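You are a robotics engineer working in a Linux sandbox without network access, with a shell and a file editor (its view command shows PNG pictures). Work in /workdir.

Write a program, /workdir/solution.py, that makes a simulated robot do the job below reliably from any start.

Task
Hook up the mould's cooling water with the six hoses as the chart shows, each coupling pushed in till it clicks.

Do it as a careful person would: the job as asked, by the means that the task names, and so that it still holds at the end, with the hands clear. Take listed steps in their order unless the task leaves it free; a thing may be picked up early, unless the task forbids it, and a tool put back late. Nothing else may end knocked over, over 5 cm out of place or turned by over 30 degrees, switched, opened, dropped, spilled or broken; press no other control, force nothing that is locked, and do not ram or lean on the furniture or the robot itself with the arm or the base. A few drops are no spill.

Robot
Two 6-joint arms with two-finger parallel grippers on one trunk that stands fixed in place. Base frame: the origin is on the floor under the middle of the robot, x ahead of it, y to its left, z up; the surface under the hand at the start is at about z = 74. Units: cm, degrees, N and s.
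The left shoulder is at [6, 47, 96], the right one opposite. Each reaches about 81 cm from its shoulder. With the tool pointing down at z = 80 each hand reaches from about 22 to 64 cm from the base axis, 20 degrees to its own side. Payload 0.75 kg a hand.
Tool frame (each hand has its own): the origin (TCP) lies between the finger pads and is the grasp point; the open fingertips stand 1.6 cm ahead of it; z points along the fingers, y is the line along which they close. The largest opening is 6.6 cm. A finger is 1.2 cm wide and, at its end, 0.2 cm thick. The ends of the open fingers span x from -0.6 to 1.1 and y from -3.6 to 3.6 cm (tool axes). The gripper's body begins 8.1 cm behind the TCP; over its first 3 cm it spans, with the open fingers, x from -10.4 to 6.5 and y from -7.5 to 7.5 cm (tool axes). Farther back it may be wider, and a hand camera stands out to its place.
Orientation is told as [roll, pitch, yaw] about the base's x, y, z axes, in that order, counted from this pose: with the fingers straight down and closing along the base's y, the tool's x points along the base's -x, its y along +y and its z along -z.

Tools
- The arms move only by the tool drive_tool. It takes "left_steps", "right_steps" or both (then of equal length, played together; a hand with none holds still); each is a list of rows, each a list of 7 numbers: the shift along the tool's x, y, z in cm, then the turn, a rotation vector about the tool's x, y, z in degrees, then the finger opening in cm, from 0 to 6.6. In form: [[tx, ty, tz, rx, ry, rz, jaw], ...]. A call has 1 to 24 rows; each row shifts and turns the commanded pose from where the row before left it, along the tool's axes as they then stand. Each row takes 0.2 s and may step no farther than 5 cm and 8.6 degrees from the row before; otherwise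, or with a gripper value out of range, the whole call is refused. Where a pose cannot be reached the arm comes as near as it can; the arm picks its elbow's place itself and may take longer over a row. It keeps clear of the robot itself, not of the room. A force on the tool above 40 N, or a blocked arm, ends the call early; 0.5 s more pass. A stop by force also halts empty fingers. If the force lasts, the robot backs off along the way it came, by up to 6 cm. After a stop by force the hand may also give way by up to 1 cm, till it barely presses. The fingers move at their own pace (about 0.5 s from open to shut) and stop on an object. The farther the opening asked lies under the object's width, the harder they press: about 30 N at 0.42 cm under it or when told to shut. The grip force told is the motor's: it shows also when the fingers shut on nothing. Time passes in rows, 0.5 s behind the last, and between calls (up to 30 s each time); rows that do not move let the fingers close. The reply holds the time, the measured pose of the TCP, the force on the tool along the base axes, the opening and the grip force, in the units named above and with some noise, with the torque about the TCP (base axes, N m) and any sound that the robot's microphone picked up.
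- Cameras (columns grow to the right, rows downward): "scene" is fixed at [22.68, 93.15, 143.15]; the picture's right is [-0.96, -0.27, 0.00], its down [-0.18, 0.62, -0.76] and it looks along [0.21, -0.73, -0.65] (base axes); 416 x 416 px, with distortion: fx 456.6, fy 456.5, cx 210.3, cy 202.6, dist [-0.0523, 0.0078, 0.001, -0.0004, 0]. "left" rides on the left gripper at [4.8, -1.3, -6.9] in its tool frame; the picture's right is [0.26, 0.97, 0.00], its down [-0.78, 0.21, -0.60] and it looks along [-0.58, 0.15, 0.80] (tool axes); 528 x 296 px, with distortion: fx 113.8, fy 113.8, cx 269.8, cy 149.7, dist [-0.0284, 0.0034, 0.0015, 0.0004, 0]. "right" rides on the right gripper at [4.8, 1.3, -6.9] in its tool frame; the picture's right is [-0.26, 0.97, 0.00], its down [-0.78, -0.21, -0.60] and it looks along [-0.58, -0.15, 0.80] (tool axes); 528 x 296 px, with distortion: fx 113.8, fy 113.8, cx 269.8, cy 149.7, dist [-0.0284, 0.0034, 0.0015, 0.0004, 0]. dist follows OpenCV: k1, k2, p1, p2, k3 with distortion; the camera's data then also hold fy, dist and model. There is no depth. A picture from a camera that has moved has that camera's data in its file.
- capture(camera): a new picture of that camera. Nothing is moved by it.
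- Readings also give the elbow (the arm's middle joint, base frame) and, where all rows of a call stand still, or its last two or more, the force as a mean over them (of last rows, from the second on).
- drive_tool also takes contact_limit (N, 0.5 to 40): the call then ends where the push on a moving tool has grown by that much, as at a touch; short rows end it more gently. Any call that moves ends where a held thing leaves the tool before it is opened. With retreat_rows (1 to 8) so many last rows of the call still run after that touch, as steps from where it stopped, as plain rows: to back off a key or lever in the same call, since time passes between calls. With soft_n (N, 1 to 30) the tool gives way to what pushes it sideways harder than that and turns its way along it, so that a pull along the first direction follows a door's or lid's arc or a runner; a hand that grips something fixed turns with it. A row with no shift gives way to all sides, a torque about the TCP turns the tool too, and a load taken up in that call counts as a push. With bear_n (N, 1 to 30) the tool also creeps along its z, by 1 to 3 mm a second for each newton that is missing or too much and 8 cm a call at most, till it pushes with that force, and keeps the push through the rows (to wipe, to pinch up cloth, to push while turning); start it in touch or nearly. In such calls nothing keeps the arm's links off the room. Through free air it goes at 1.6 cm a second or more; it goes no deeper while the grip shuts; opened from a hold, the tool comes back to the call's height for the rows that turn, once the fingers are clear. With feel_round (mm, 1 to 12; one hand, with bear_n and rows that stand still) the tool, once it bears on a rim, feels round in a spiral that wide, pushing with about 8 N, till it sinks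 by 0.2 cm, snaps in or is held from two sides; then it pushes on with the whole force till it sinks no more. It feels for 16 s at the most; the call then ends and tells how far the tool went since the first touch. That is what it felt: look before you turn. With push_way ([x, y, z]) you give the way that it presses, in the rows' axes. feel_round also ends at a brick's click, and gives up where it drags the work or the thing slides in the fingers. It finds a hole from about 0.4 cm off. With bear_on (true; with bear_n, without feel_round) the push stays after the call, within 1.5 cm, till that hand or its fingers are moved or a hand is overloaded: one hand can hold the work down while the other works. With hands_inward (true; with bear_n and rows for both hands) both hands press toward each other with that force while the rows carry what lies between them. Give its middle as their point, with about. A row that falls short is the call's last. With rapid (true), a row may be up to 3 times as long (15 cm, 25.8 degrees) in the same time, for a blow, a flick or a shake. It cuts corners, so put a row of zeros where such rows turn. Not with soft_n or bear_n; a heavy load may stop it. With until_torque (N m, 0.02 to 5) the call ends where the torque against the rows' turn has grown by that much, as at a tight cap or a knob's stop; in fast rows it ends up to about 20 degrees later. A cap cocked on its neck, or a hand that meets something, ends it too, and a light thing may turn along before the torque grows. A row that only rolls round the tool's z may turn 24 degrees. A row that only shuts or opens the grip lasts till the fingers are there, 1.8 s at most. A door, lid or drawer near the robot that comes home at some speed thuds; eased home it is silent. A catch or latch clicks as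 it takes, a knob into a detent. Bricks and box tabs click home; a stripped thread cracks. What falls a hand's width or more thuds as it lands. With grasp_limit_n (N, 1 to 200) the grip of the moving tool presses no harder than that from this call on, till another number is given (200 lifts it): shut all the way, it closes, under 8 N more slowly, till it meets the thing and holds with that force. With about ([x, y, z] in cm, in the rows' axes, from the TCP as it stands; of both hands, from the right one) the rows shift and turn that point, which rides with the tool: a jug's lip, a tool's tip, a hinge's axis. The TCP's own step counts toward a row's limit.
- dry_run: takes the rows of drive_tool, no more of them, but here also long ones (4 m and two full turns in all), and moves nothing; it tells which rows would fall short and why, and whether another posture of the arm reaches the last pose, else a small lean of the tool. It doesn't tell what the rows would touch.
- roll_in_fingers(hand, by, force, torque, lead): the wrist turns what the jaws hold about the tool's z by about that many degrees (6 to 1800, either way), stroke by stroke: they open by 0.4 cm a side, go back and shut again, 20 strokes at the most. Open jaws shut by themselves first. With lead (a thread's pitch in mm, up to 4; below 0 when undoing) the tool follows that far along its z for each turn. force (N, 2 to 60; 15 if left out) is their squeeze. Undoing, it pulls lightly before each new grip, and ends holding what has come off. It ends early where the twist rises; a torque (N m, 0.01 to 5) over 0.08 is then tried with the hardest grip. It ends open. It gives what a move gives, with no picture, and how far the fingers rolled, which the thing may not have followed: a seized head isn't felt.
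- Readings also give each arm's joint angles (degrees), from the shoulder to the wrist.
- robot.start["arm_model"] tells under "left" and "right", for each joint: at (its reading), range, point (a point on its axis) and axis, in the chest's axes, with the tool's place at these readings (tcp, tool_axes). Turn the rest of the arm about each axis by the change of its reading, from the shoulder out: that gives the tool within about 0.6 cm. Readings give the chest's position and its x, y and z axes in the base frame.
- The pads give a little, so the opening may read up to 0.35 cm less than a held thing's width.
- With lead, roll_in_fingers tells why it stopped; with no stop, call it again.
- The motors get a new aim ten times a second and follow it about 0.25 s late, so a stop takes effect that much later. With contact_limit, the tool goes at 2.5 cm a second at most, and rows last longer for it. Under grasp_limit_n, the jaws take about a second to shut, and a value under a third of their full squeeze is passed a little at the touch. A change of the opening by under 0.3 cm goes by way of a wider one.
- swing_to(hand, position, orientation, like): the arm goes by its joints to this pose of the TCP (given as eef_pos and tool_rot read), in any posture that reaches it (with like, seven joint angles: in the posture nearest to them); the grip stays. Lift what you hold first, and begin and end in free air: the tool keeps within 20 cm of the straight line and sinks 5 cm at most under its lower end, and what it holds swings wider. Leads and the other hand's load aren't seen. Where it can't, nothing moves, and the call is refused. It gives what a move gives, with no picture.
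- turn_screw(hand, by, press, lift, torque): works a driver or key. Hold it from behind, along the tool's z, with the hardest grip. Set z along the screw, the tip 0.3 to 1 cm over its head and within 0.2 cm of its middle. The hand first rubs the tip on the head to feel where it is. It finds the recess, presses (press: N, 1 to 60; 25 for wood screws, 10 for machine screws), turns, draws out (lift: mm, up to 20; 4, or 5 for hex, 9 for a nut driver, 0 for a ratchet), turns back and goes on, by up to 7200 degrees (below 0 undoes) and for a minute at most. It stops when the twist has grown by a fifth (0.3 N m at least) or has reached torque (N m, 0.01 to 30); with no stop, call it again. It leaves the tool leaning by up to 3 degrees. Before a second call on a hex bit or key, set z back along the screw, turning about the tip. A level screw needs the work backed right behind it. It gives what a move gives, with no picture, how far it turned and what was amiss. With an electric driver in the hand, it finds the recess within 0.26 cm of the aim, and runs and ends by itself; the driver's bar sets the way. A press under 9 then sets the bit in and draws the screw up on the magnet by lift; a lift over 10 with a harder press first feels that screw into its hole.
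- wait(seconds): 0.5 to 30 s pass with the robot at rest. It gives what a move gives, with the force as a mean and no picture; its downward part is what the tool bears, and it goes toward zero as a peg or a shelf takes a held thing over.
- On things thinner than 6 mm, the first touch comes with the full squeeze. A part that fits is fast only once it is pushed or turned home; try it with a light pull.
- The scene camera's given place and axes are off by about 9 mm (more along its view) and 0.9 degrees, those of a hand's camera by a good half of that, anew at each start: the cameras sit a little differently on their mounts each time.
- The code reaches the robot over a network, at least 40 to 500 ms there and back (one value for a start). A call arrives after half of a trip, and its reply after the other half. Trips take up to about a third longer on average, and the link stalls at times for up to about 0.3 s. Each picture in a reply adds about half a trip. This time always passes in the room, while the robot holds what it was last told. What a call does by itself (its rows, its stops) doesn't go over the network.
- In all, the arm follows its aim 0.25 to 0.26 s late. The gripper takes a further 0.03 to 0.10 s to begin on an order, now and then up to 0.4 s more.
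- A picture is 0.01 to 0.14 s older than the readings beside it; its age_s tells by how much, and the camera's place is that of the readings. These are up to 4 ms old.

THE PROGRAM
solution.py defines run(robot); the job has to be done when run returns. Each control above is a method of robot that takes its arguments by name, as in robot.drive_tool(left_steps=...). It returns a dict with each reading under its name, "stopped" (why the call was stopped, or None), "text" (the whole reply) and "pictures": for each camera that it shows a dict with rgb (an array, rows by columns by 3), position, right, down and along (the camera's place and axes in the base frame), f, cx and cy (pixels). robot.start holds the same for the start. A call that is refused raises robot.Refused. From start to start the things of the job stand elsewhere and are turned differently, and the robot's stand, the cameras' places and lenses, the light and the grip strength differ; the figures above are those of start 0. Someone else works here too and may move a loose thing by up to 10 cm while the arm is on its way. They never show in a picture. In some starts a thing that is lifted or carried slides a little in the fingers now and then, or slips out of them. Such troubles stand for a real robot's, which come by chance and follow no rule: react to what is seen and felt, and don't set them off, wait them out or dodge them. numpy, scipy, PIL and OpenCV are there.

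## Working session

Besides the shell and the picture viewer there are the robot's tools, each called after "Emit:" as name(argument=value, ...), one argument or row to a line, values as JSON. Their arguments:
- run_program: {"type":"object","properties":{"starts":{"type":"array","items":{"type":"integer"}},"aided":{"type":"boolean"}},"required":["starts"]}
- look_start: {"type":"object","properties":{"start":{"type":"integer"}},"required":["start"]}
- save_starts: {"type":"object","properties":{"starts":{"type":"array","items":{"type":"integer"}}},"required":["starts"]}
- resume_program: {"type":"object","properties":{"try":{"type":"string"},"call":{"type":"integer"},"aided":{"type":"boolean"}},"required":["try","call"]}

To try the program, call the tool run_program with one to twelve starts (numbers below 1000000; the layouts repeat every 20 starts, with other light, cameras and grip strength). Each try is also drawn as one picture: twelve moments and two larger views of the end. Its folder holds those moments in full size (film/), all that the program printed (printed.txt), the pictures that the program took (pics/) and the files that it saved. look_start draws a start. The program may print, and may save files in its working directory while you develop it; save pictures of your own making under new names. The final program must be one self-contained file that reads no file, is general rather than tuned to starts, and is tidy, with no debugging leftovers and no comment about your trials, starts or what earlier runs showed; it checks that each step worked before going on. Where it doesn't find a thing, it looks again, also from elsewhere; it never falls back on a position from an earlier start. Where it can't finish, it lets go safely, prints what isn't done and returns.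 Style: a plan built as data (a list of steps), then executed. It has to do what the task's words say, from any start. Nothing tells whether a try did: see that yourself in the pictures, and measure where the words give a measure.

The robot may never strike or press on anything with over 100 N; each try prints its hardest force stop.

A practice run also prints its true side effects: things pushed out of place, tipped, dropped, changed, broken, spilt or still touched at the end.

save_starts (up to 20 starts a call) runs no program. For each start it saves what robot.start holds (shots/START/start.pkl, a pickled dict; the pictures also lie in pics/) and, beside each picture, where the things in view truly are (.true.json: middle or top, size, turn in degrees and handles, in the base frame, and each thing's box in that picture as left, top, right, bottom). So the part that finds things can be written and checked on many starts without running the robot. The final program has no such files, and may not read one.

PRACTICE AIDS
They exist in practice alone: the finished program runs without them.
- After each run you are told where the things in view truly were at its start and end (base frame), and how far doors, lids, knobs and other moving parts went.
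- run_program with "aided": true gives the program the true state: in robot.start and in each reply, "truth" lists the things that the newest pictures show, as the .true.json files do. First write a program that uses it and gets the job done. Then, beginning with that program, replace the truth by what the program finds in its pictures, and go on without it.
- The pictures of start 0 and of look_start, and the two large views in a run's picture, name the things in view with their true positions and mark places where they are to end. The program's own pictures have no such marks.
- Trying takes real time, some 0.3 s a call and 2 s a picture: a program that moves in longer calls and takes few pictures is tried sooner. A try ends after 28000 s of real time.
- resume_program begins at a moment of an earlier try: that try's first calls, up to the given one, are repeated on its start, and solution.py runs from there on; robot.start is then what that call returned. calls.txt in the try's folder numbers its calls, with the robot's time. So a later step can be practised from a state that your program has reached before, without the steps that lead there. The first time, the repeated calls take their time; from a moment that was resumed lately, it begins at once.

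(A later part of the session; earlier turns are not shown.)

View /workdir/v/all.png

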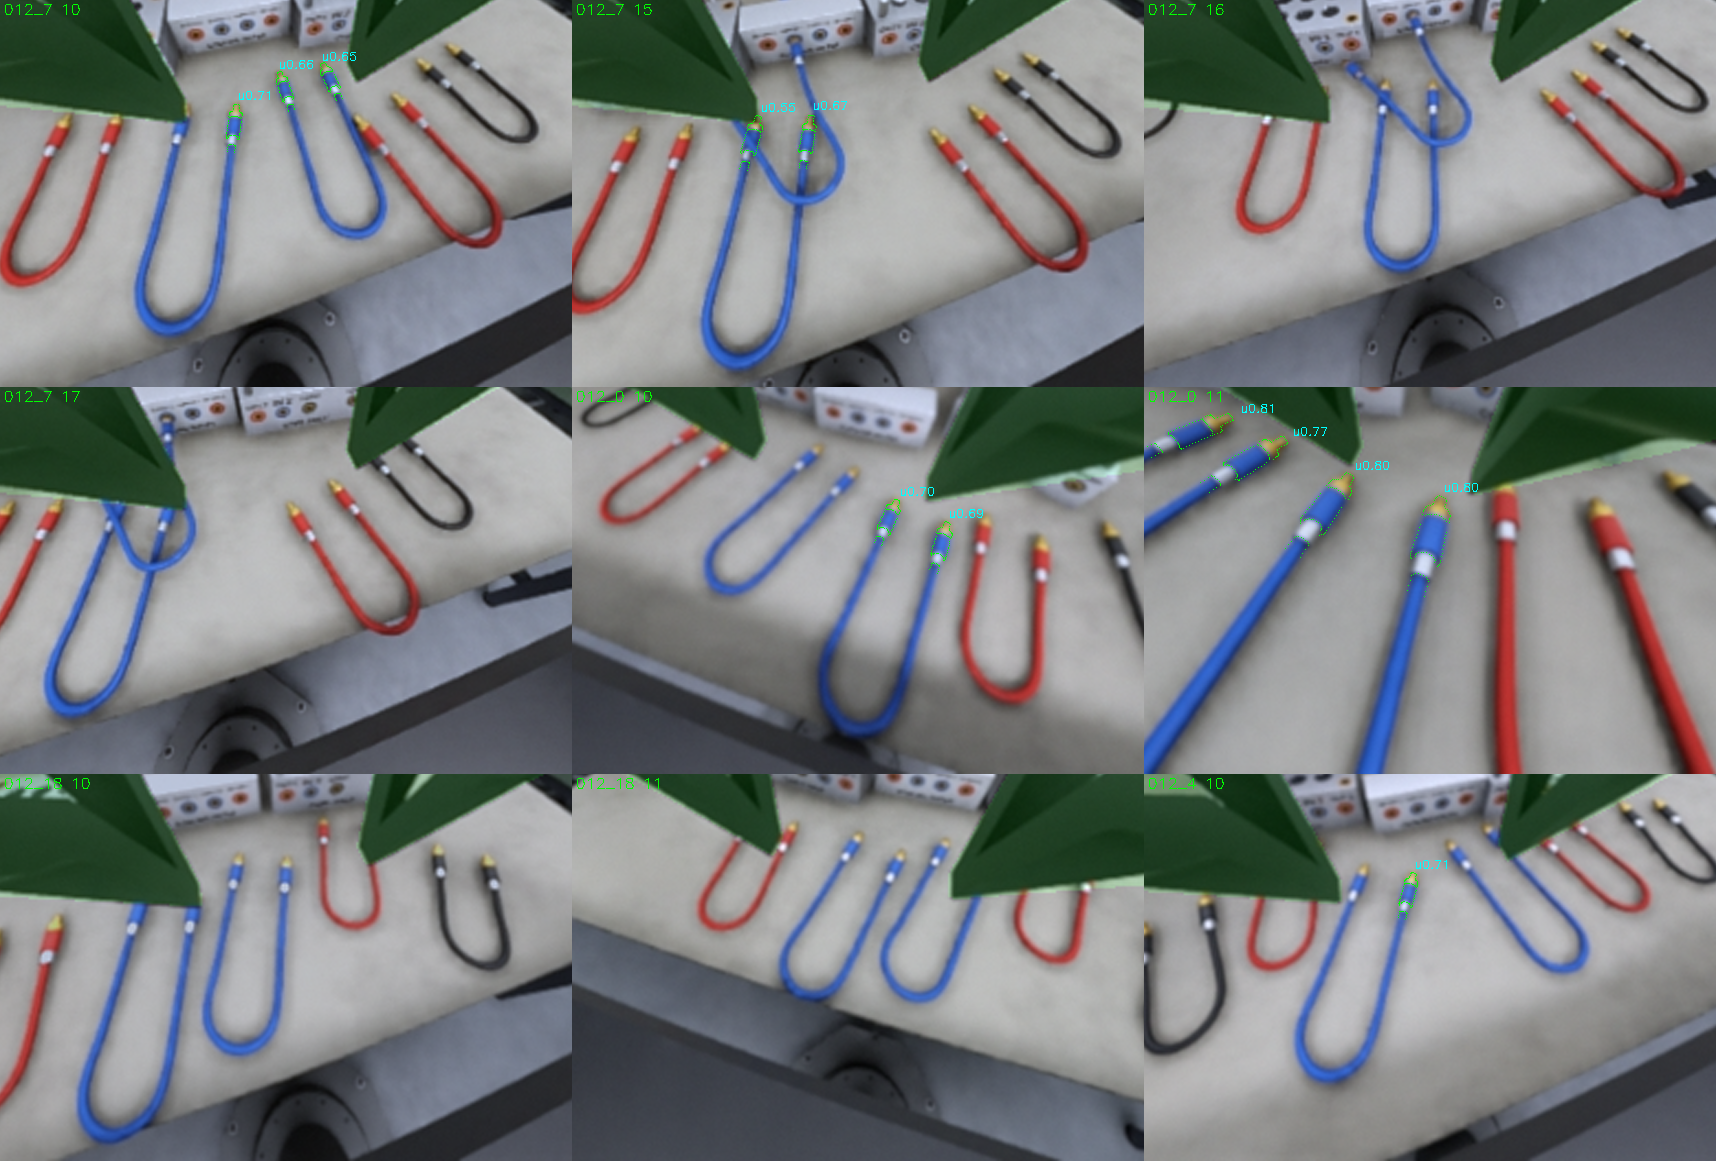

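```bash
cd /workdir && ls && wc -l src/*.py && cat src/a_base.py src/b_view.py
```

```text
build.py
dev
pics
runs
shots
solution.py
src
start0
v
   80 src/a_base.py
  153 src/b_view.py
  145 src/c_ports.py
  182 src/d_coupling.py
  151 src/e_arm.py
  459 src/f_job.py
   43 src/z_dev.py
 1213 total
"""Hooks up the mould's cooling water: six hoses, twelve couplings, each pushed in till it clicks.

The hand cameras find the ports and the couplings. Each coupling is gripped by its sleeve,
measured in the fingers right in front of its port, led along the port's axis and pushed home.
Lengths are in cm and forces in N.
"""
import copy
import itertools
from dataclasses import dataclass

import cv2
import numpy as np
from scipy.optimize import least_squares
from scipy.spatial.transform import Rotation
from scipy.special import ndtr

# The ports from left to right, as the chart has them.
PORTS = ['cavity outer LOOP', 'cavity inner LOOP', 'IN 1', 'OUT 1',
         'RETURN 1', 'SUPPLY 1', 'SUPPLY 2', 'RETURN 2',
         'OUT 2', 'IN 2', 'core inner LOOP', 'core outer LOOP']

# Cavity half, manifold and core half: ring colours and the ports' distances from the first one.
BLOCKS = [(('black', 'black', 'blue', 'red'), np.array([0, 8.2, 12.8, 17.0])),
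          (('red', 'blue', 'blue', 'red'), np.array([0, 4.2, 8.4, 12.6])),
          (('red', 'blue', 'black', 'black'), np.array([0, 4.2, 8.8, 17.0]))]
PORT_COLOURS = [colour for colours, _ in BLOCKS for colour in colours]
PORT_RADII = np.array([0.45, 0.83, 1.2])
TABLE_Z = 74.0
PORT_Z = TABLE_Z + 4.2
LYING_Z = TABLE_Z + 0.87

# A coupling along its axis, counted from its middle: from, to, radius, what it is made of.
PARTS = [(-3.9, -3.0, 0.45, 'colour'), (-3.0, -1.8, 0.58, 'steel'), (-1.8, 0.8, 0.85, 'colour'),
         (0.8, 1.6, 0.9, 'brass'), (1.6, 3.0, 0.4, 'brass')]
TIP = 3.0
SEATED = 1.4
HOSE_LENGTH = {'blue': 39.0, 'red': 30.0, 'black': 26.0}

UP = np.array([0.0, 0.0, 1.0])
FINGERS_DOWN = np.diag([-1.0, 1.0, -1.0])


# ---------------------------------------------------------------- geometry

def norm(v):
    return np.linalg.norm(v, axis=-1)


def unit(v):
    return v / (norm(v)[..., None] + 1e-12)


def turn(rotvec):
    return cv2.Rodrigues(np.array(rotvec, float))[0]


def turn_of(R):
    return Rotation.from_matrix(R).as_rotvec()


def euler(order, degrees):
    return Rotation.from_euler(order, degrees, degrees=True).as_matrix()


def heading(yaw, rise=0.0):
    """Unit vectors for angles in radians."""
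    yaw, rise = np.broadcast_arrays(yaw, rise)
    return np.stack([np.cos(yaw) * np.cos(rise), np.sin(yaw) * np.cos(rise), np.sin(rise)], -1)


def frame_along(axis):
    """Axes with x along the given one and y level."""
    side = unit(np.cross(UP, axis))
    return np.stack([axis, side, np.cross(axis, side)], -1)


def grid(*values):
    return np.array(list(itertools.product(*values)), float)


# ---------------------------------------------------------------- pictures

# Weights of red, green and blue that tell a colour from grey.
TINT = {'brass': (0, 1.8, -1.8), 'red': (1.3, -1.8, 0.5), 'blue': (-1.2, 0, 1.2),
        'black': (-0.45, -0.45, -0.45)}

# Sections of a finger in the tool's axes: z, its span in x, and in y counted from its pad.
FINGER = [(1.6, (-0.05, 0.8), (0.03, 0.3)), (-1.0, (-0.95, 1.35), (0.27, 1.4)),
          (-3.5, (-1.7, 1.9), (0.55, 2.8)), (-5.5, (-2.0, 2.2), (0.9, 3.6))]
# The finger's edges that a hand camera sees: two points on each and the way outward.
FINGER_EDGES = np.array([[(-0.15, 0.04, 1.2), (-1.33, 0.37, -2.0), (0, -1, 0)],
                         [(0.89, 0.53, 1.2), (1.3, 1.36, -0.8), (1, 1, 0)]])


class View:
    """A hand camera's picture, balanced on the table's colour, with the camera's pose."""

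    def __init__(self, picture, hand_p, hand_R, width):
        self.hand_p, self.hand_R, self.width = hand_p, hand_R, width
        axes = np.array([picture['right'], picture['down'], picture['along']]).T
        self.mount_p = (np.array(picture['position']) - hand_p) @ hand_R
        self.mount_R = hand_R.T @ Rotation.from_matrix(axes).as_matrix()
        self.place(hand_p, hand_R)
        self.focal = np.array([picture['f'], picture.get('fy', picture['f'])])
        self.middle = np.array([picture['cx'], picture['cy']])
        self.lens = np.array(picture.get('dist', np.zeros(5)))
        rgb = picture['rgb'].astype(np.float32)
        near = rgb[:len(rgb) * 2 // 5:2, ::2].reshape(-1, 3)
        white = np.median(near[near[:, 1] >= np.median(near[:, 1])], axis=0)
        self.rgb = rgb / np.maximum(white, 1)
        self.free = np.ones(rgb.shape[:2], np.float32)
        value = self.rgb.max(2)
        self.share = {name: np.clip(self.rgb @ np.float32(tint) * 1.6 / (value + 0.1) - 0.2, 0, 1)
                      for name, tint in TINT.items()}
        self.share['black'] = np.clip((0.68 - value) / 0.28, 0, 1) * np.clip(
            1 - self.share['red'] - self.share['blue'] - self.share['brass'], 0, 1)

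    def place(self, tool_p, tool_R):
        """Put the camera where it is when the tool has this pose."""
        self.p, self.R = tool_p + tool_R @ self.mount_p, tool_R @ self.mount_R

    def _bend(self, flat):
        k1, k2, p1, p2, k3 = self.lens
        x, y = flat[..., 0], flat[..., 1]
        r = np.minimum(x * x + y * y, 12)
        gain = 1 + r * (k1 + r * (k2 + r * k3))
        return np.stack([x * gain + 2 * p1 * x * y + p2 * (r + 2 * x * x),
                         y * gain + p1 * (r + 2 * y * y) + 2 * p2 * x * y], -1)

    def pixel(self, points):
        local = (points - self.p) @ self.R
        flat = np.clip(local[..., :2] / np.maximum(local[..., 2:], 0.01), -9, 9)
        return self._bend(flat) * self.focal + self.middle

    def ray(self, pixels):
        bent = flat = (pixels - self.middle) / self.focal
        for _ in range(6):
            flat = flat + bent - self._bend(flat)
        return unit(np.concatenate([flat, np.ones_like(flat[..., :1])], -1) @ self.R.T)

    def on_level(self, rays, z):
        """Where rays from the camera meet the height z."""
        return self.p + rays * ((z - self.p[2]) / np.minimum(rays[..., 2], -0.01))[..., None]

    def sample(self, image, points):
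        where = self.pixel(points).astype(np.float32).reshape(len(points), -1, 2)
        values = cv2.remap(image, where, None, cv2.INTER_LINEAR)
        return values.reshape(points.shape[:-1] + image.shape[2:])

    def hide(self, points):
        """Mark what lies behind the hull of these points as not seen."""
        hull = cv2.convexHull(np.round(self.pixel(points)).astype(np.int32))
        cv2.fillConvexPoly(self.free, hull, 0)


def finger_corners(width, sign):
    return np.array([(x, sign * (width / 2 + y), z) for z, xs, ys in FINGER
                     for x in xs for y in ys])


def edge_offsets(view, points, normals, tints, reach):
    """For outline points: how many pixels away their edge is, its clearness, and cm per pixel."""
    size = 0.01 / (norm(view.pixel(points + 0.01 * normals) - view.pixel(points)) + 1e-6)
    steps = np.arange(-2 * reach - 2, 2 * reach + 2.1, 0.25)
    line = points[:, None] + normals[:, None] * (size[:, None] * steps)[..., None]
    profile = np.einsum('ijk,ik->ij', view.sample(view.rgb, line), tints)
    free = view.sample(view.free, line)
    fall = np.maximum(profile[:, :-8] - profile[:, 8:], 0) * free[:, :-8] * free[:, 8:]
    steps = steps[4:-4]
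    offset = steps[(fall * np.exp(-0.25 * (steps / reach) ** 2)).argmax(1)]
    for _ in range(3):
        near = fall * np.exp(-((steps - offset[:, None]) / 2) ** 4)
        offset = (near ** 2 @ steps) / ((near ** 2).sum(1) + 1e-9)
    return offset, np.clip((near.max(1) - 0.06) / 0.2, 0, 1), size


def fit_outline(views, outline, p, R, spread, reaches=(3, 2.5, 2, 1.5, 1, 1, 1)):
    """Shift and turn a body till its outline lies on the edges in the views.

    outline(eye) gives points, outward normals and tints in the body's axes. spread is how far
    the pose may be off, along these axes and in degrees about them. The result is the pose and
    the share of the outline that was found.
    """
    spread = np.r_[spread[:3], np.radians(spread[3:])]
    total, found = np.zeros(6), 0.0
    for reach in reaches:
        rows = []
        for view in views:
            points, normals, tints = outline((view.p - p) @ R)
            if len(points):
                offset, clear, size = edge_offsets(view, p + points @ R.T, normals @ R.T, tints,
                                                   reach)
                slope = np.c_[normals, np.cross(points, normals)] / size[:, None]
                rows.append(np.c_[slope, offset, clear])
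        if not rows:
            return p, R, 0.0
        rows = np.vstack(rows)
        slope, offset, clear = rows[:, :6], rows[:, 6], rows[:, 7]
        step = np.zeros(6)
        for scale in (1.0, 0.6, 0.5):
            weight = clear / (1 + ((offset - slope @ step) / (scale * reach)) ** 2) / 0.7 ** 2
            step = np.linalg.solve(slope.T * weight @ slope + np.diag(spread ** -2),
                                   slope.T @ (weight * offset) - total / spread ** 2)
        p, R, total = p + R @ step[:3], R @ turn(step[3:]), total + step
        found = np.mean((clear > 0.2) & (abs(offset - slope @ step) < 0.8))
    return p, R, found


def find_mount_error(views):
    """How far the fingers show from where the camera's given place has them."""
    view = copy.copy(views[0])
    view.rgb = np.max([other.rgb for other in views], axis=0)
    view.free = np.ones_like(view.free)
    view.place(np.zeros(3), np.eye(3))

    def outline(eye):
        points, normals = [], []
        for sign, (start, end, outward) in itertools.product((-1, 1), FINGER_EDGES):
            line = (np.linspace(start, end, 12) + [0, view.width / 2, 0]) * [1, sign, 1]
            across = unit(np.cross(line[-1] - line[0], line - eye))
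            points.append(line)
            normals.append(across * np.sign(across @ (outward * [1, sign, 1]))[:, None])
        return np.vstack(points), np.vstack(normals), np.tile(TINT['black'], (48, 1))

    points, normals, _ = outline(view.p)
    shifts = grid(*[np.arange(-1.6, 1.7, 0.2)] * 3)[:, None]
    dark = np.clip((0.7 - view.rgb.max(2)) / 0.25, 0, 1)
    contrast = sum(weight * view.sample(dark, shifts + points + gap * normals).mean(1)
                   for gap, weight in ((-0.15, 3), (0.15, -1), (0.5, -1), (0.9, -1)))
    return fit_outline([view], outline, shifts[contrast.argmax(), 0], np.eye(3),
                       (1, 1, 1, 0.3, 0.3, 0.4), (4, 3, 2, 1.5, 1))[0]
```

```bash
cd /workdir && cat src/d_coupling.py src/e_arm.py
```

```text
# ---------------------------------------------------------------- couplings and hoses

@dataclass(eq=False)
class Coupling:
    colour: str
    centre: np.ndarray
    axis: np.ndarray
    found: float = 1.0


# Spots on and beside a coupling (along it, aside, toward the eye) and how much each counts.
BRASS_SPOTS = np.array([(1.2, 0, 0.9, 0.1), (1.2, 0.5, 0.7, 0.08), (1.2, -0.5, 0.7, 0.08),
                        (2.5, 0, 0.35, 0.1), (2.7, 1.1, 0, -0.05), (2.7, -1.1, 0, -0.05),
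                        (4.2, 0, 0, -0.05), (0.1, 0, 0.85, -0.1)])
COLOUR_SPOTS = np.array(
    [(s, y, z, 0.055) for s in (-1.4, -0.5, 0.3) for y, z in ((-0.5, 0.7), (0, 0.85), (0.5, 0.7))]
    + [(-3.6, 0, 0.45, 0.08), (-4.3, 0, 0.45, 0.065), (-2.3, 0, 0.58, -0.13),
       (-2.6, 0, 0.58, -0.13)]
    + [(s, y * sign, 0, -0.035) for s, y in ((-0.3, 1.3), (-1.3, 1.3), (-3, 1), (-4, 0.95))
       for sign in (-1, 1)])


def likeness(view, colour, centres, axes):
    """How much the picture looks like a coupling at each of these poses, up to 1."""
    side = unit(np.cross(view.p - centres, axes))
    frames = np.stack([axes, side, np.cross(axes, side)], 1)
    score = 0
    for name, spots in (('brass', BRASS_SPOTS), (colour, COLOUR_SPOTS)):
        image = view.share[name] * view.free
        score = score + view.sample(image, centres[:, None] + spots[:, :3] @ frames) @ spots[:, 3]
    return score


def part_hit(eye, points):
    """The part of a coupling that the ray from the eye through each point meets first, or -1."""
    start, end, radius = np.array([part[:3] for part in PARTS]).T
    start[0] -= 3
    ray = points - eye + 1e-9
    a, b = (ray[:, 1:] ** 2).sum(1)[:, None], (ray[:, 1:] @ eye[1:])[:, None]
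    root = np.sqrt(np.maximum(b * b - a * (eye[1:] @ eye[1:] - radius ** 2), 0))
    ends = np.stack([(start - eye[0]) / ray[:, :1], (end - eye[0]) / ray[:, :1]])
    enter = np.maximum((-b - root) / a, ends.min(0))
    hit = enter < np.minimum((-b + root) / a, ends.max(0))
    return np.where(hit.any(1), np.where(hit, enter, np.inf).argmin(1), -1)


def coupling_outline(colour, eye):
    """The borders of a coupling's coloured and brass parts as they show from the eye."""
    toward = np.arctan2(eye[2], eye[1])
    rows = []
    for start, end, radius, _ in PARTS:
        rim = np.arccos(min(radius / norm(eye[1:]), 1))
        rows += [(s, radius, toward + a, 1) for s in np.arange(start + 0.15, end - 0.1, 0.25)
                 for a in (-rim, rim)]
        rows += [(s, radius, toward + a, 0) for s in (start, end)
                 for a in np.linspace(0, 2 * np.pi, int(radius * 40), endpoint=False)]
    s, radius, angle, straight = np.array(rows).T
    points = np.c_[s, radius * np.cos(angle), radius * np.sin(angle)]
    tangents = np.c_[straight, (straight - 1) * np.sin(angle), (1 - straight) * np.cos(angle)]
    normals = unit(np.cross(tangents, points - eye))
    tints = np.array([TINT.get(colour if part[3] == 'colour' else part[3], (0, 0, 0))
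                      for part in PARTS] + [(0, 0, 0)])
    change = [tints[part_hit(eye, points - gap * normals)]
              - tints[part_hit(eye, points + gap * normals)] for gap in (0.004, 0.15)]
    keep = change[0].any(1) & (change[0] == change[1]).all(1)
    return points[keep], normals[keep], change[0][keep]


def fit_coupling(views, coupling, spread=(1, 1, 1, 0.1, 15, 15), R=None):
    R = frame_along(coupling.axis) if R is None else R
    p, R, found = fit_outline(views, lambda eye: coupling_outline(coupling.colour, eye),
                              coupling.centre, R, spread)
    return Coupling(coupling.colour, p, R[:, 0], found)


def find_couplings(view, colours, around, within):
    """The couplings of these colours near a place, found from their brass collars."""
    rows, columns = np.nonzero(view.share['brass'] * view.free > 0.5)
    seeds = view.on_level(view.ray(np.c_[columns, rows]), LYING_Z + 0.8)
    seeds = np.unique(np.round(seeds[norm(seeds[:, :2] - around[:2]) < within] / 0.4), axis=0) * 0.4
    if not len(seeds):
        return []
    rays = unit(seeds[::len(seeds) // 450 + 1] - view.p)

    def poses(rays, height, yaw, rise):
        axes = heading(yaw, rise)
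        facing = unit(np.cross(axes, np.cross(axes, rays)))
        return view.on_level(rays, LYING_Z + 0.8 + height) - 1.2 * axes - 0.9 * facing, axes

    coarse = grid(range(len(rays)), (0, 4.5), np.radians(np.arange(0, 360, 12)))
    seed = coarse[:, 0].astype(int)
    centres, axes = poses(rays[seed], coarse[:, 1], coarse[:, 2], 0)
    fine = grid((0, 1.5, 3.3, 5.5, 8), np.radians(np.arange(-18, 19, 6)),
                np.radians((-35, -15, 0, 15, 35, 55)))
    guesses = []
    for colour in colours:
        score = likeness(view, colour, centres, axes)
        while score.max() > 0.45:
            best = score.argmax()
            ray = rays[seed[best]]
            score[norm(rays[seed] - ray) * norm(centres[best] - view.p) < 1.2] = 0
            tries = poses(ray, fine[:, 0], coarse[best, 2] + fine[:, 1], fine[:, 2])
            fit = likeness(view, colour, *tries) - 0.008 * fine[:, 0] - 0.08 * abs(fine[:, 2])
            guesses.append((fit.max(), colour, tries[0][fit.argmax()], tries[1][fit.argmax()]))
    couplings = []
    for score, colour, centre, axis in sorted(guesses, key=lambda guess: -guess[0]):
        new = fit_coupling([view], Coupling(colour, centre, axis))
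        score = max(score, likeness(view, colour, new.centre[None], new.axis[None])[0])
        if new.found + score > 1.1 and not any(in_line(view, new, old) for old in couplings):
            couplings.append(new)
    return couplings


def in_line(view, one, other, within=1.1):
    """Whether the collars of two couplings show at the same place in the view."""
    first, second = (c.centre + 1.2 * c.axis - view.p for c in (one, other))
    return norm(np.cross(first, unit(second))) < within


def follow_hose(view, start, ends):
    """Follow the hose from a coupling. For each of the ends: how badly the picture agrees with
    a hose that leads there, and by how much that hose turns to the left on its way."""
    def tail(coupling):
        near, far = view.on_level(coupling.centre - np.outer([3.6, 4.6], coupling.axis) - view.p,
                                  LYING_Z)
        return near, np.arctan2(*(far - near)[1::-1])

    image = np.where(view.free > 0, np.minimum(1.3 * view.share[start.colour], 1), 0.7)
    image = image.astype(np.float32)
    stride, length = 0.8, HOSE_LENGTH[start.colour] - 1.2
    bends = np.array([-0.45, -0.3, -0.2, -0.11, -0.04, 0, 0.04, 0.11, 0.2, 0.3, 0.45])
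    place, first_yaw = tail(start)
    places, yaws, costs = place[None], np.array([first_yaw]), np.zeros(1)
    goals = [tail(end) for end in ends]
    best = [(np.inf, 0.0)] * len(ends)
    for gone in np.arange(stride, 1.3 * length, stride):
        yaws = (yaws[:, None] + bends).ravel()
        places = np.repeat(places, len(bends), axis=0) + stride * heading(yaws)
        costs = (costs[:, None] + 4 * bends ** 2).ravel() + 1 - view.sample(image, places)
        for i, (goal, yaw) in enumerate(goals):
            total = (costs + 3 * norm(places - goal) ** 2 + 8 * (1 + np.cos(yaws - yaw))
                     + ((gone / length - 1) / 0.12) ** 2)
            best[i] = min(best[i], (total.min(), yaws[total.argmin()] - first_yaw))
        order = costs.argsort()
        cells = np.round(np.c_[places[:, :2] / 0.25, yaws / 0.08]) @ [1e6, 1e3, 1]
        keep = order[np.sort(np.unique(cells[order], return_index=True)[1])[:700]]
        places, yaws, costs = places[keep], yaws[keep], costs[keep]
    return best


def find_held(view, tool_p, tool_R, colour):
    """The coupling between the fingers, in the tool's axes."""
    tries = grid(np.arange(-2.6, 1.7, 0.15), np.arange(0.3, 1.9, 0.15),
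                 np.radians(np.arange(-40, 55, 5)))
    axes = np.c_[-np.cos(tries[:, 2]), 0 * tries[:, 2], np.sin(tries[:, 2])]
    centres = np.outer(tries[:, 1], UP) + [0.3, 0, 0] - tries[:, :1] * axes
    centres, axes = tool_p + centres @ tool_R.T, axes @ tool_R.T
    view = copy.copy(view)
    view.free = np.ones_like(view.free)
    score = likeness(view, colour, centres, axes)
    fits = []
    for _ in range(4):
        best = score.argmax()
        R = np.c_[axes[best], tool_R[:, 1], np.cross(axes[best], tool_R[:, 1])]
        fits.append(fit_coupling([view], Coupling(colour, centres[best], axes[best]),
                                 (0.6, 0.1, 0.6, 0.1, 15, 2), R))
        score[(abs(tries - tries[best]) < (0.35, 0.35, 0.2)).all(1)] = -1
    held = max(fits, key=lambda fit: fit.found)
    return Coupling(colour, (held.centre - tool_p) @ tool_R, held.axis @ tool_R, held.found)


def clear_spot(view, coupling):
    """Where along a coupling the fingers can take it without a hose in their way."""
    spots = np.array([-0.5, -1.0, 0.1, -2.4])
    beside = grid(spots, (-1, 1), (-0.5, 0, 0.5), (1.35, 1.7), (0.3, 0.8))
    local = np.c_[beside[:, 0] + beside[:, 2], beside[:, 1] * beside[:, 3], beside[:, 4]]
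    things = np.max([view.share[colour] for colour in HOSE_LENGTH], axis=0) * view.free
    seen = view.sample(things, coupling.centre + local @ frame_along(coupling.axis).T)
    seen = (seen > 0.6).reshape(len(spots), 2, -1).mean(2)
    return spots[(2 * seen.min(1) + 0.4 * seen.sum(1) + [0, 0.15, 0.2, 0.6]).argmin()]


# ---------------------------------------------------------------- arms

JOINTS = [0, 1, 3, 4, 5, 6]
OPEN = 6.6
# How far each joint gives, in radians for a N cm.
GIVE = np.radians(1 / np.array([3.5, 4.0, 6.5, 1.2, 3.0, 0.4])) / 100
LEAST_MOVE = np.radians([0.04, 0.05, 0.06, 0.12, 0.12, 0.4])


class Arm:
    """One arm. Its joints stop short of their aim, by friction and weight; this lag is learnt
    for each joint and direction and added to the aim."""

    def __init__(self, robot, side):
        self.robot, self.side = robot, side
        model = robot.start['arm_model'][side]
        chest = np.array(robot.start['chest position'])
        self.home_q = np.radians(model['at'])[JOINTS]
        self.limits = np.radians(model['range'])[JOINTS]
        self.pivots = np.array(model['point'])[JOINTS] + chest
        self.axes = unit(np.array(model['axis'])[JOINTS])
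        self.home_p = np.array(model['tcp']) + chest
        self.home_R = Rotation.from_matrix(np.array(model['tool_axes']).T).as_matrix()
        self.shoulder = self.pivots[1]
        self.sign = np.sign(self.shoulder[1])
        self.lag = np.radians([[-0.25, -1.7, -0.6, -0.4, -0.5, -0.3],
                               [0.25, 0.6, 0.6, 0.4, 0.3, 0.3]])
        self.shift, self.twist, self.mount_error = np.zeros(3), np.eye(3), np.zeros(3)
        self.jaw = OPEN
        self._read(robot.start)
        self.aim = self.q

    def _read(self, reply):
        self.read_p = np.array(reply[self.side + '_eef_pos'])
        self.read_R = euler('xyz', reply[self.side + '_tool_rot']) @ FINGERS_DOWN
        self.q = self._solve(self.read_p, self.read_R,
                             np.radians(reply[self.side + '_joint angles'])[JOINTS])
        self.force = np.array(reply[self.side + '_wrist_force'])
        self.width = reply[self.side + '_grip_width']
        self.clicked = any(word in str(reply.get('heard')) for word in ('snap', 'click'))

    def _forward(self, q):
        """The tool's pose as it would be read at these joint angles, and its Jacobian."""
        R, t, axes, pivots = np.eye(3), np.zeros(3), [], []
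        for axis, pivot, angle in zip(self.axes, self.pivots, q - self.home_q):
            axes.append(R @ axis)
            pivots.append(R @ pivot + t)
            R = R @ turn(axis * angle)
            t = pivots[-1] - R @ pivot
        p = R @ self.home_p + t
        return p, R @ self.home_R, np.c_[np.cross(axes, p - np.array(pivots)), axes].T

    def _solve(self, p, R, q):
        weight = np.array([1, 1, 1, 20, 20, 20])
        for _ in range(40):
            now_p, now_R, jacobian = self._forward(q)
            error = np.r_[p - now_p, turn_of(R @ now_R.T)] * weight
            if norm(error) < 1e-3:
                break
            jacobian = jacobian * weight[:, None]
            step = np.linalg.solve(jacobian.T @ jacobian + 0.05 * np.eye(6), jacobian.T @ error)
            q = np.clip(q + step * min(1, 0.3 / (abs(step).max() + 1e-9)), *self.limits.T)
        return q

    def joints_for(self, p, R, near=None):
        return self._solve(p - self.shift, R @ self.twist.T, self.q if near is None else near)

    def pose(self):
        """Where the tool truly is."""
        return self.read_p + self.shift, self.read_R @ self.twist

    def stretch(self, p, R):
        """The distance from the shoulder to the wrist at this pose; the arm is 60 cm long."""
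        return norm(p - self.shift - 20 * (R @ self.twist.T)[:, 2] - self.shoulder)

    def drive(self, aims, rest=0):
        """Lead the motors' aim through these joint angles. False if the call was stopped."""
        rows = []
        p, R, _ = self._forward(self.aim)
        for aim in aims:
            next_p, next_R, _ = self._forward(aim)
            shift, spin = next_p - p, turn_of(R.T @ next_R)
            count = int(max(norm(shift) / 4.9, np.degrees(norm(spin)) / 8.5)) + 1
            for _ in range(count):
                rows.append(np.r_[shift @ R / count, np.degrees(spin) / count, self.jaw].tolist())
                R = R @ turn(spin / count)
            p, self.aim = next_p, aim
        rows += [[0, 0, 0, 0, 0, 0, self.jaw]] * rest
        for first in range(0, len(rows), 24):
            reply = self.robot.drive_tool(**{self.side + '_steps': rows[first:first + 24]})
            before = self.q  #DEV
            self._read(reply)
            log_move(self, before, aims, reply)  #DEV
            if reply['stopped'] or 'commanded pose is now' in reply['text']:
                self.aim = self.q
                return False
        return True

    def move(self, *poses, rest=0, learn=True):
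        """Go through these poses in straight lines."""
        p, R = self.pose()
        path = [self.q]
        for next_p, next_R in poses:
            spin = turn_of(R.T @ next_R)
            count = int(max(norm(next_p - p) / 3.6, np.degrees(norm(spin)) / 7)) + 1
            shares = list(np.arange(1, count + 1) / count)
            if next_p is poses[-1][0] and norm(next_p - p) > 2:
                shares.insert(-1, 1 - 0.5 / norm(next_p - p))
            for share in sorted(shares):
                path.append(self.joints_for(p + share * (next_p - p), R @ turn(share * spin),
                                            path[-1]))
            p, R = next_p, next_R
        aims, way, lag = [], np.zeros(6), self.aim - self.q
        for before, q in zip(path, path[1:]):
            way = np.where(abs(q - before) > LEAST_MOVE, np.sign(q - before), way)
            lag = np.where(way == 0, lag, np.where(way > 0, self.lag[1], self.lag[0]))
            if not aims and norm(lag - self.aim + self.q) > 0.02:
                aims.append(before + 0.8 * lag + 0.2 * (self.aim - self.q))
            aims.append(q + lag)
        done = self.drive(aims, rest)
        LOG.append(('way', way, lag, learn and done))  #DEV
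        if done and learn:
            change = np.clip(self.aim - self.q - lag, -0.01, 0.01)
            self.lag += 0.7 * change * [way < 0, way > 0]
        return done

    def press(self, p, R, lag, force):
        """Aim as far beyond the pose as it takes the soft joints to push there with this force."""
        q = self.joints_for(p, R)
        return self.drive([q + lag + GIVE * (force @ self._forward(q)[2][:3])])

    def grip(self, jaw):
        """Stop pressing on anything, then move the fingers."""
        self.jaw = jaw
        return self.drive([self.q + self.lag.mean(0)], rest=2)

    def look(self):
        picture = self.robot.capture(camera=self.side)['pictures'][self.side]
        log_picture(self, picture)  #DEV
        return self.correct(View(picture, self.read_p, self.read_R, self.width))

    def correct(self, view):
        """Give a view its true place and mark what the fingers hide."""
        p, R = view.hand_p + self.shift, view.hand_R @ self.twist
        view.place(p - R @ self.mount_error, R)
        view.free[:] = 1
        for sign in (-1, 1):
            view.hide(p + finger_corners(view.width, sign) @ R.T)
        return view
```

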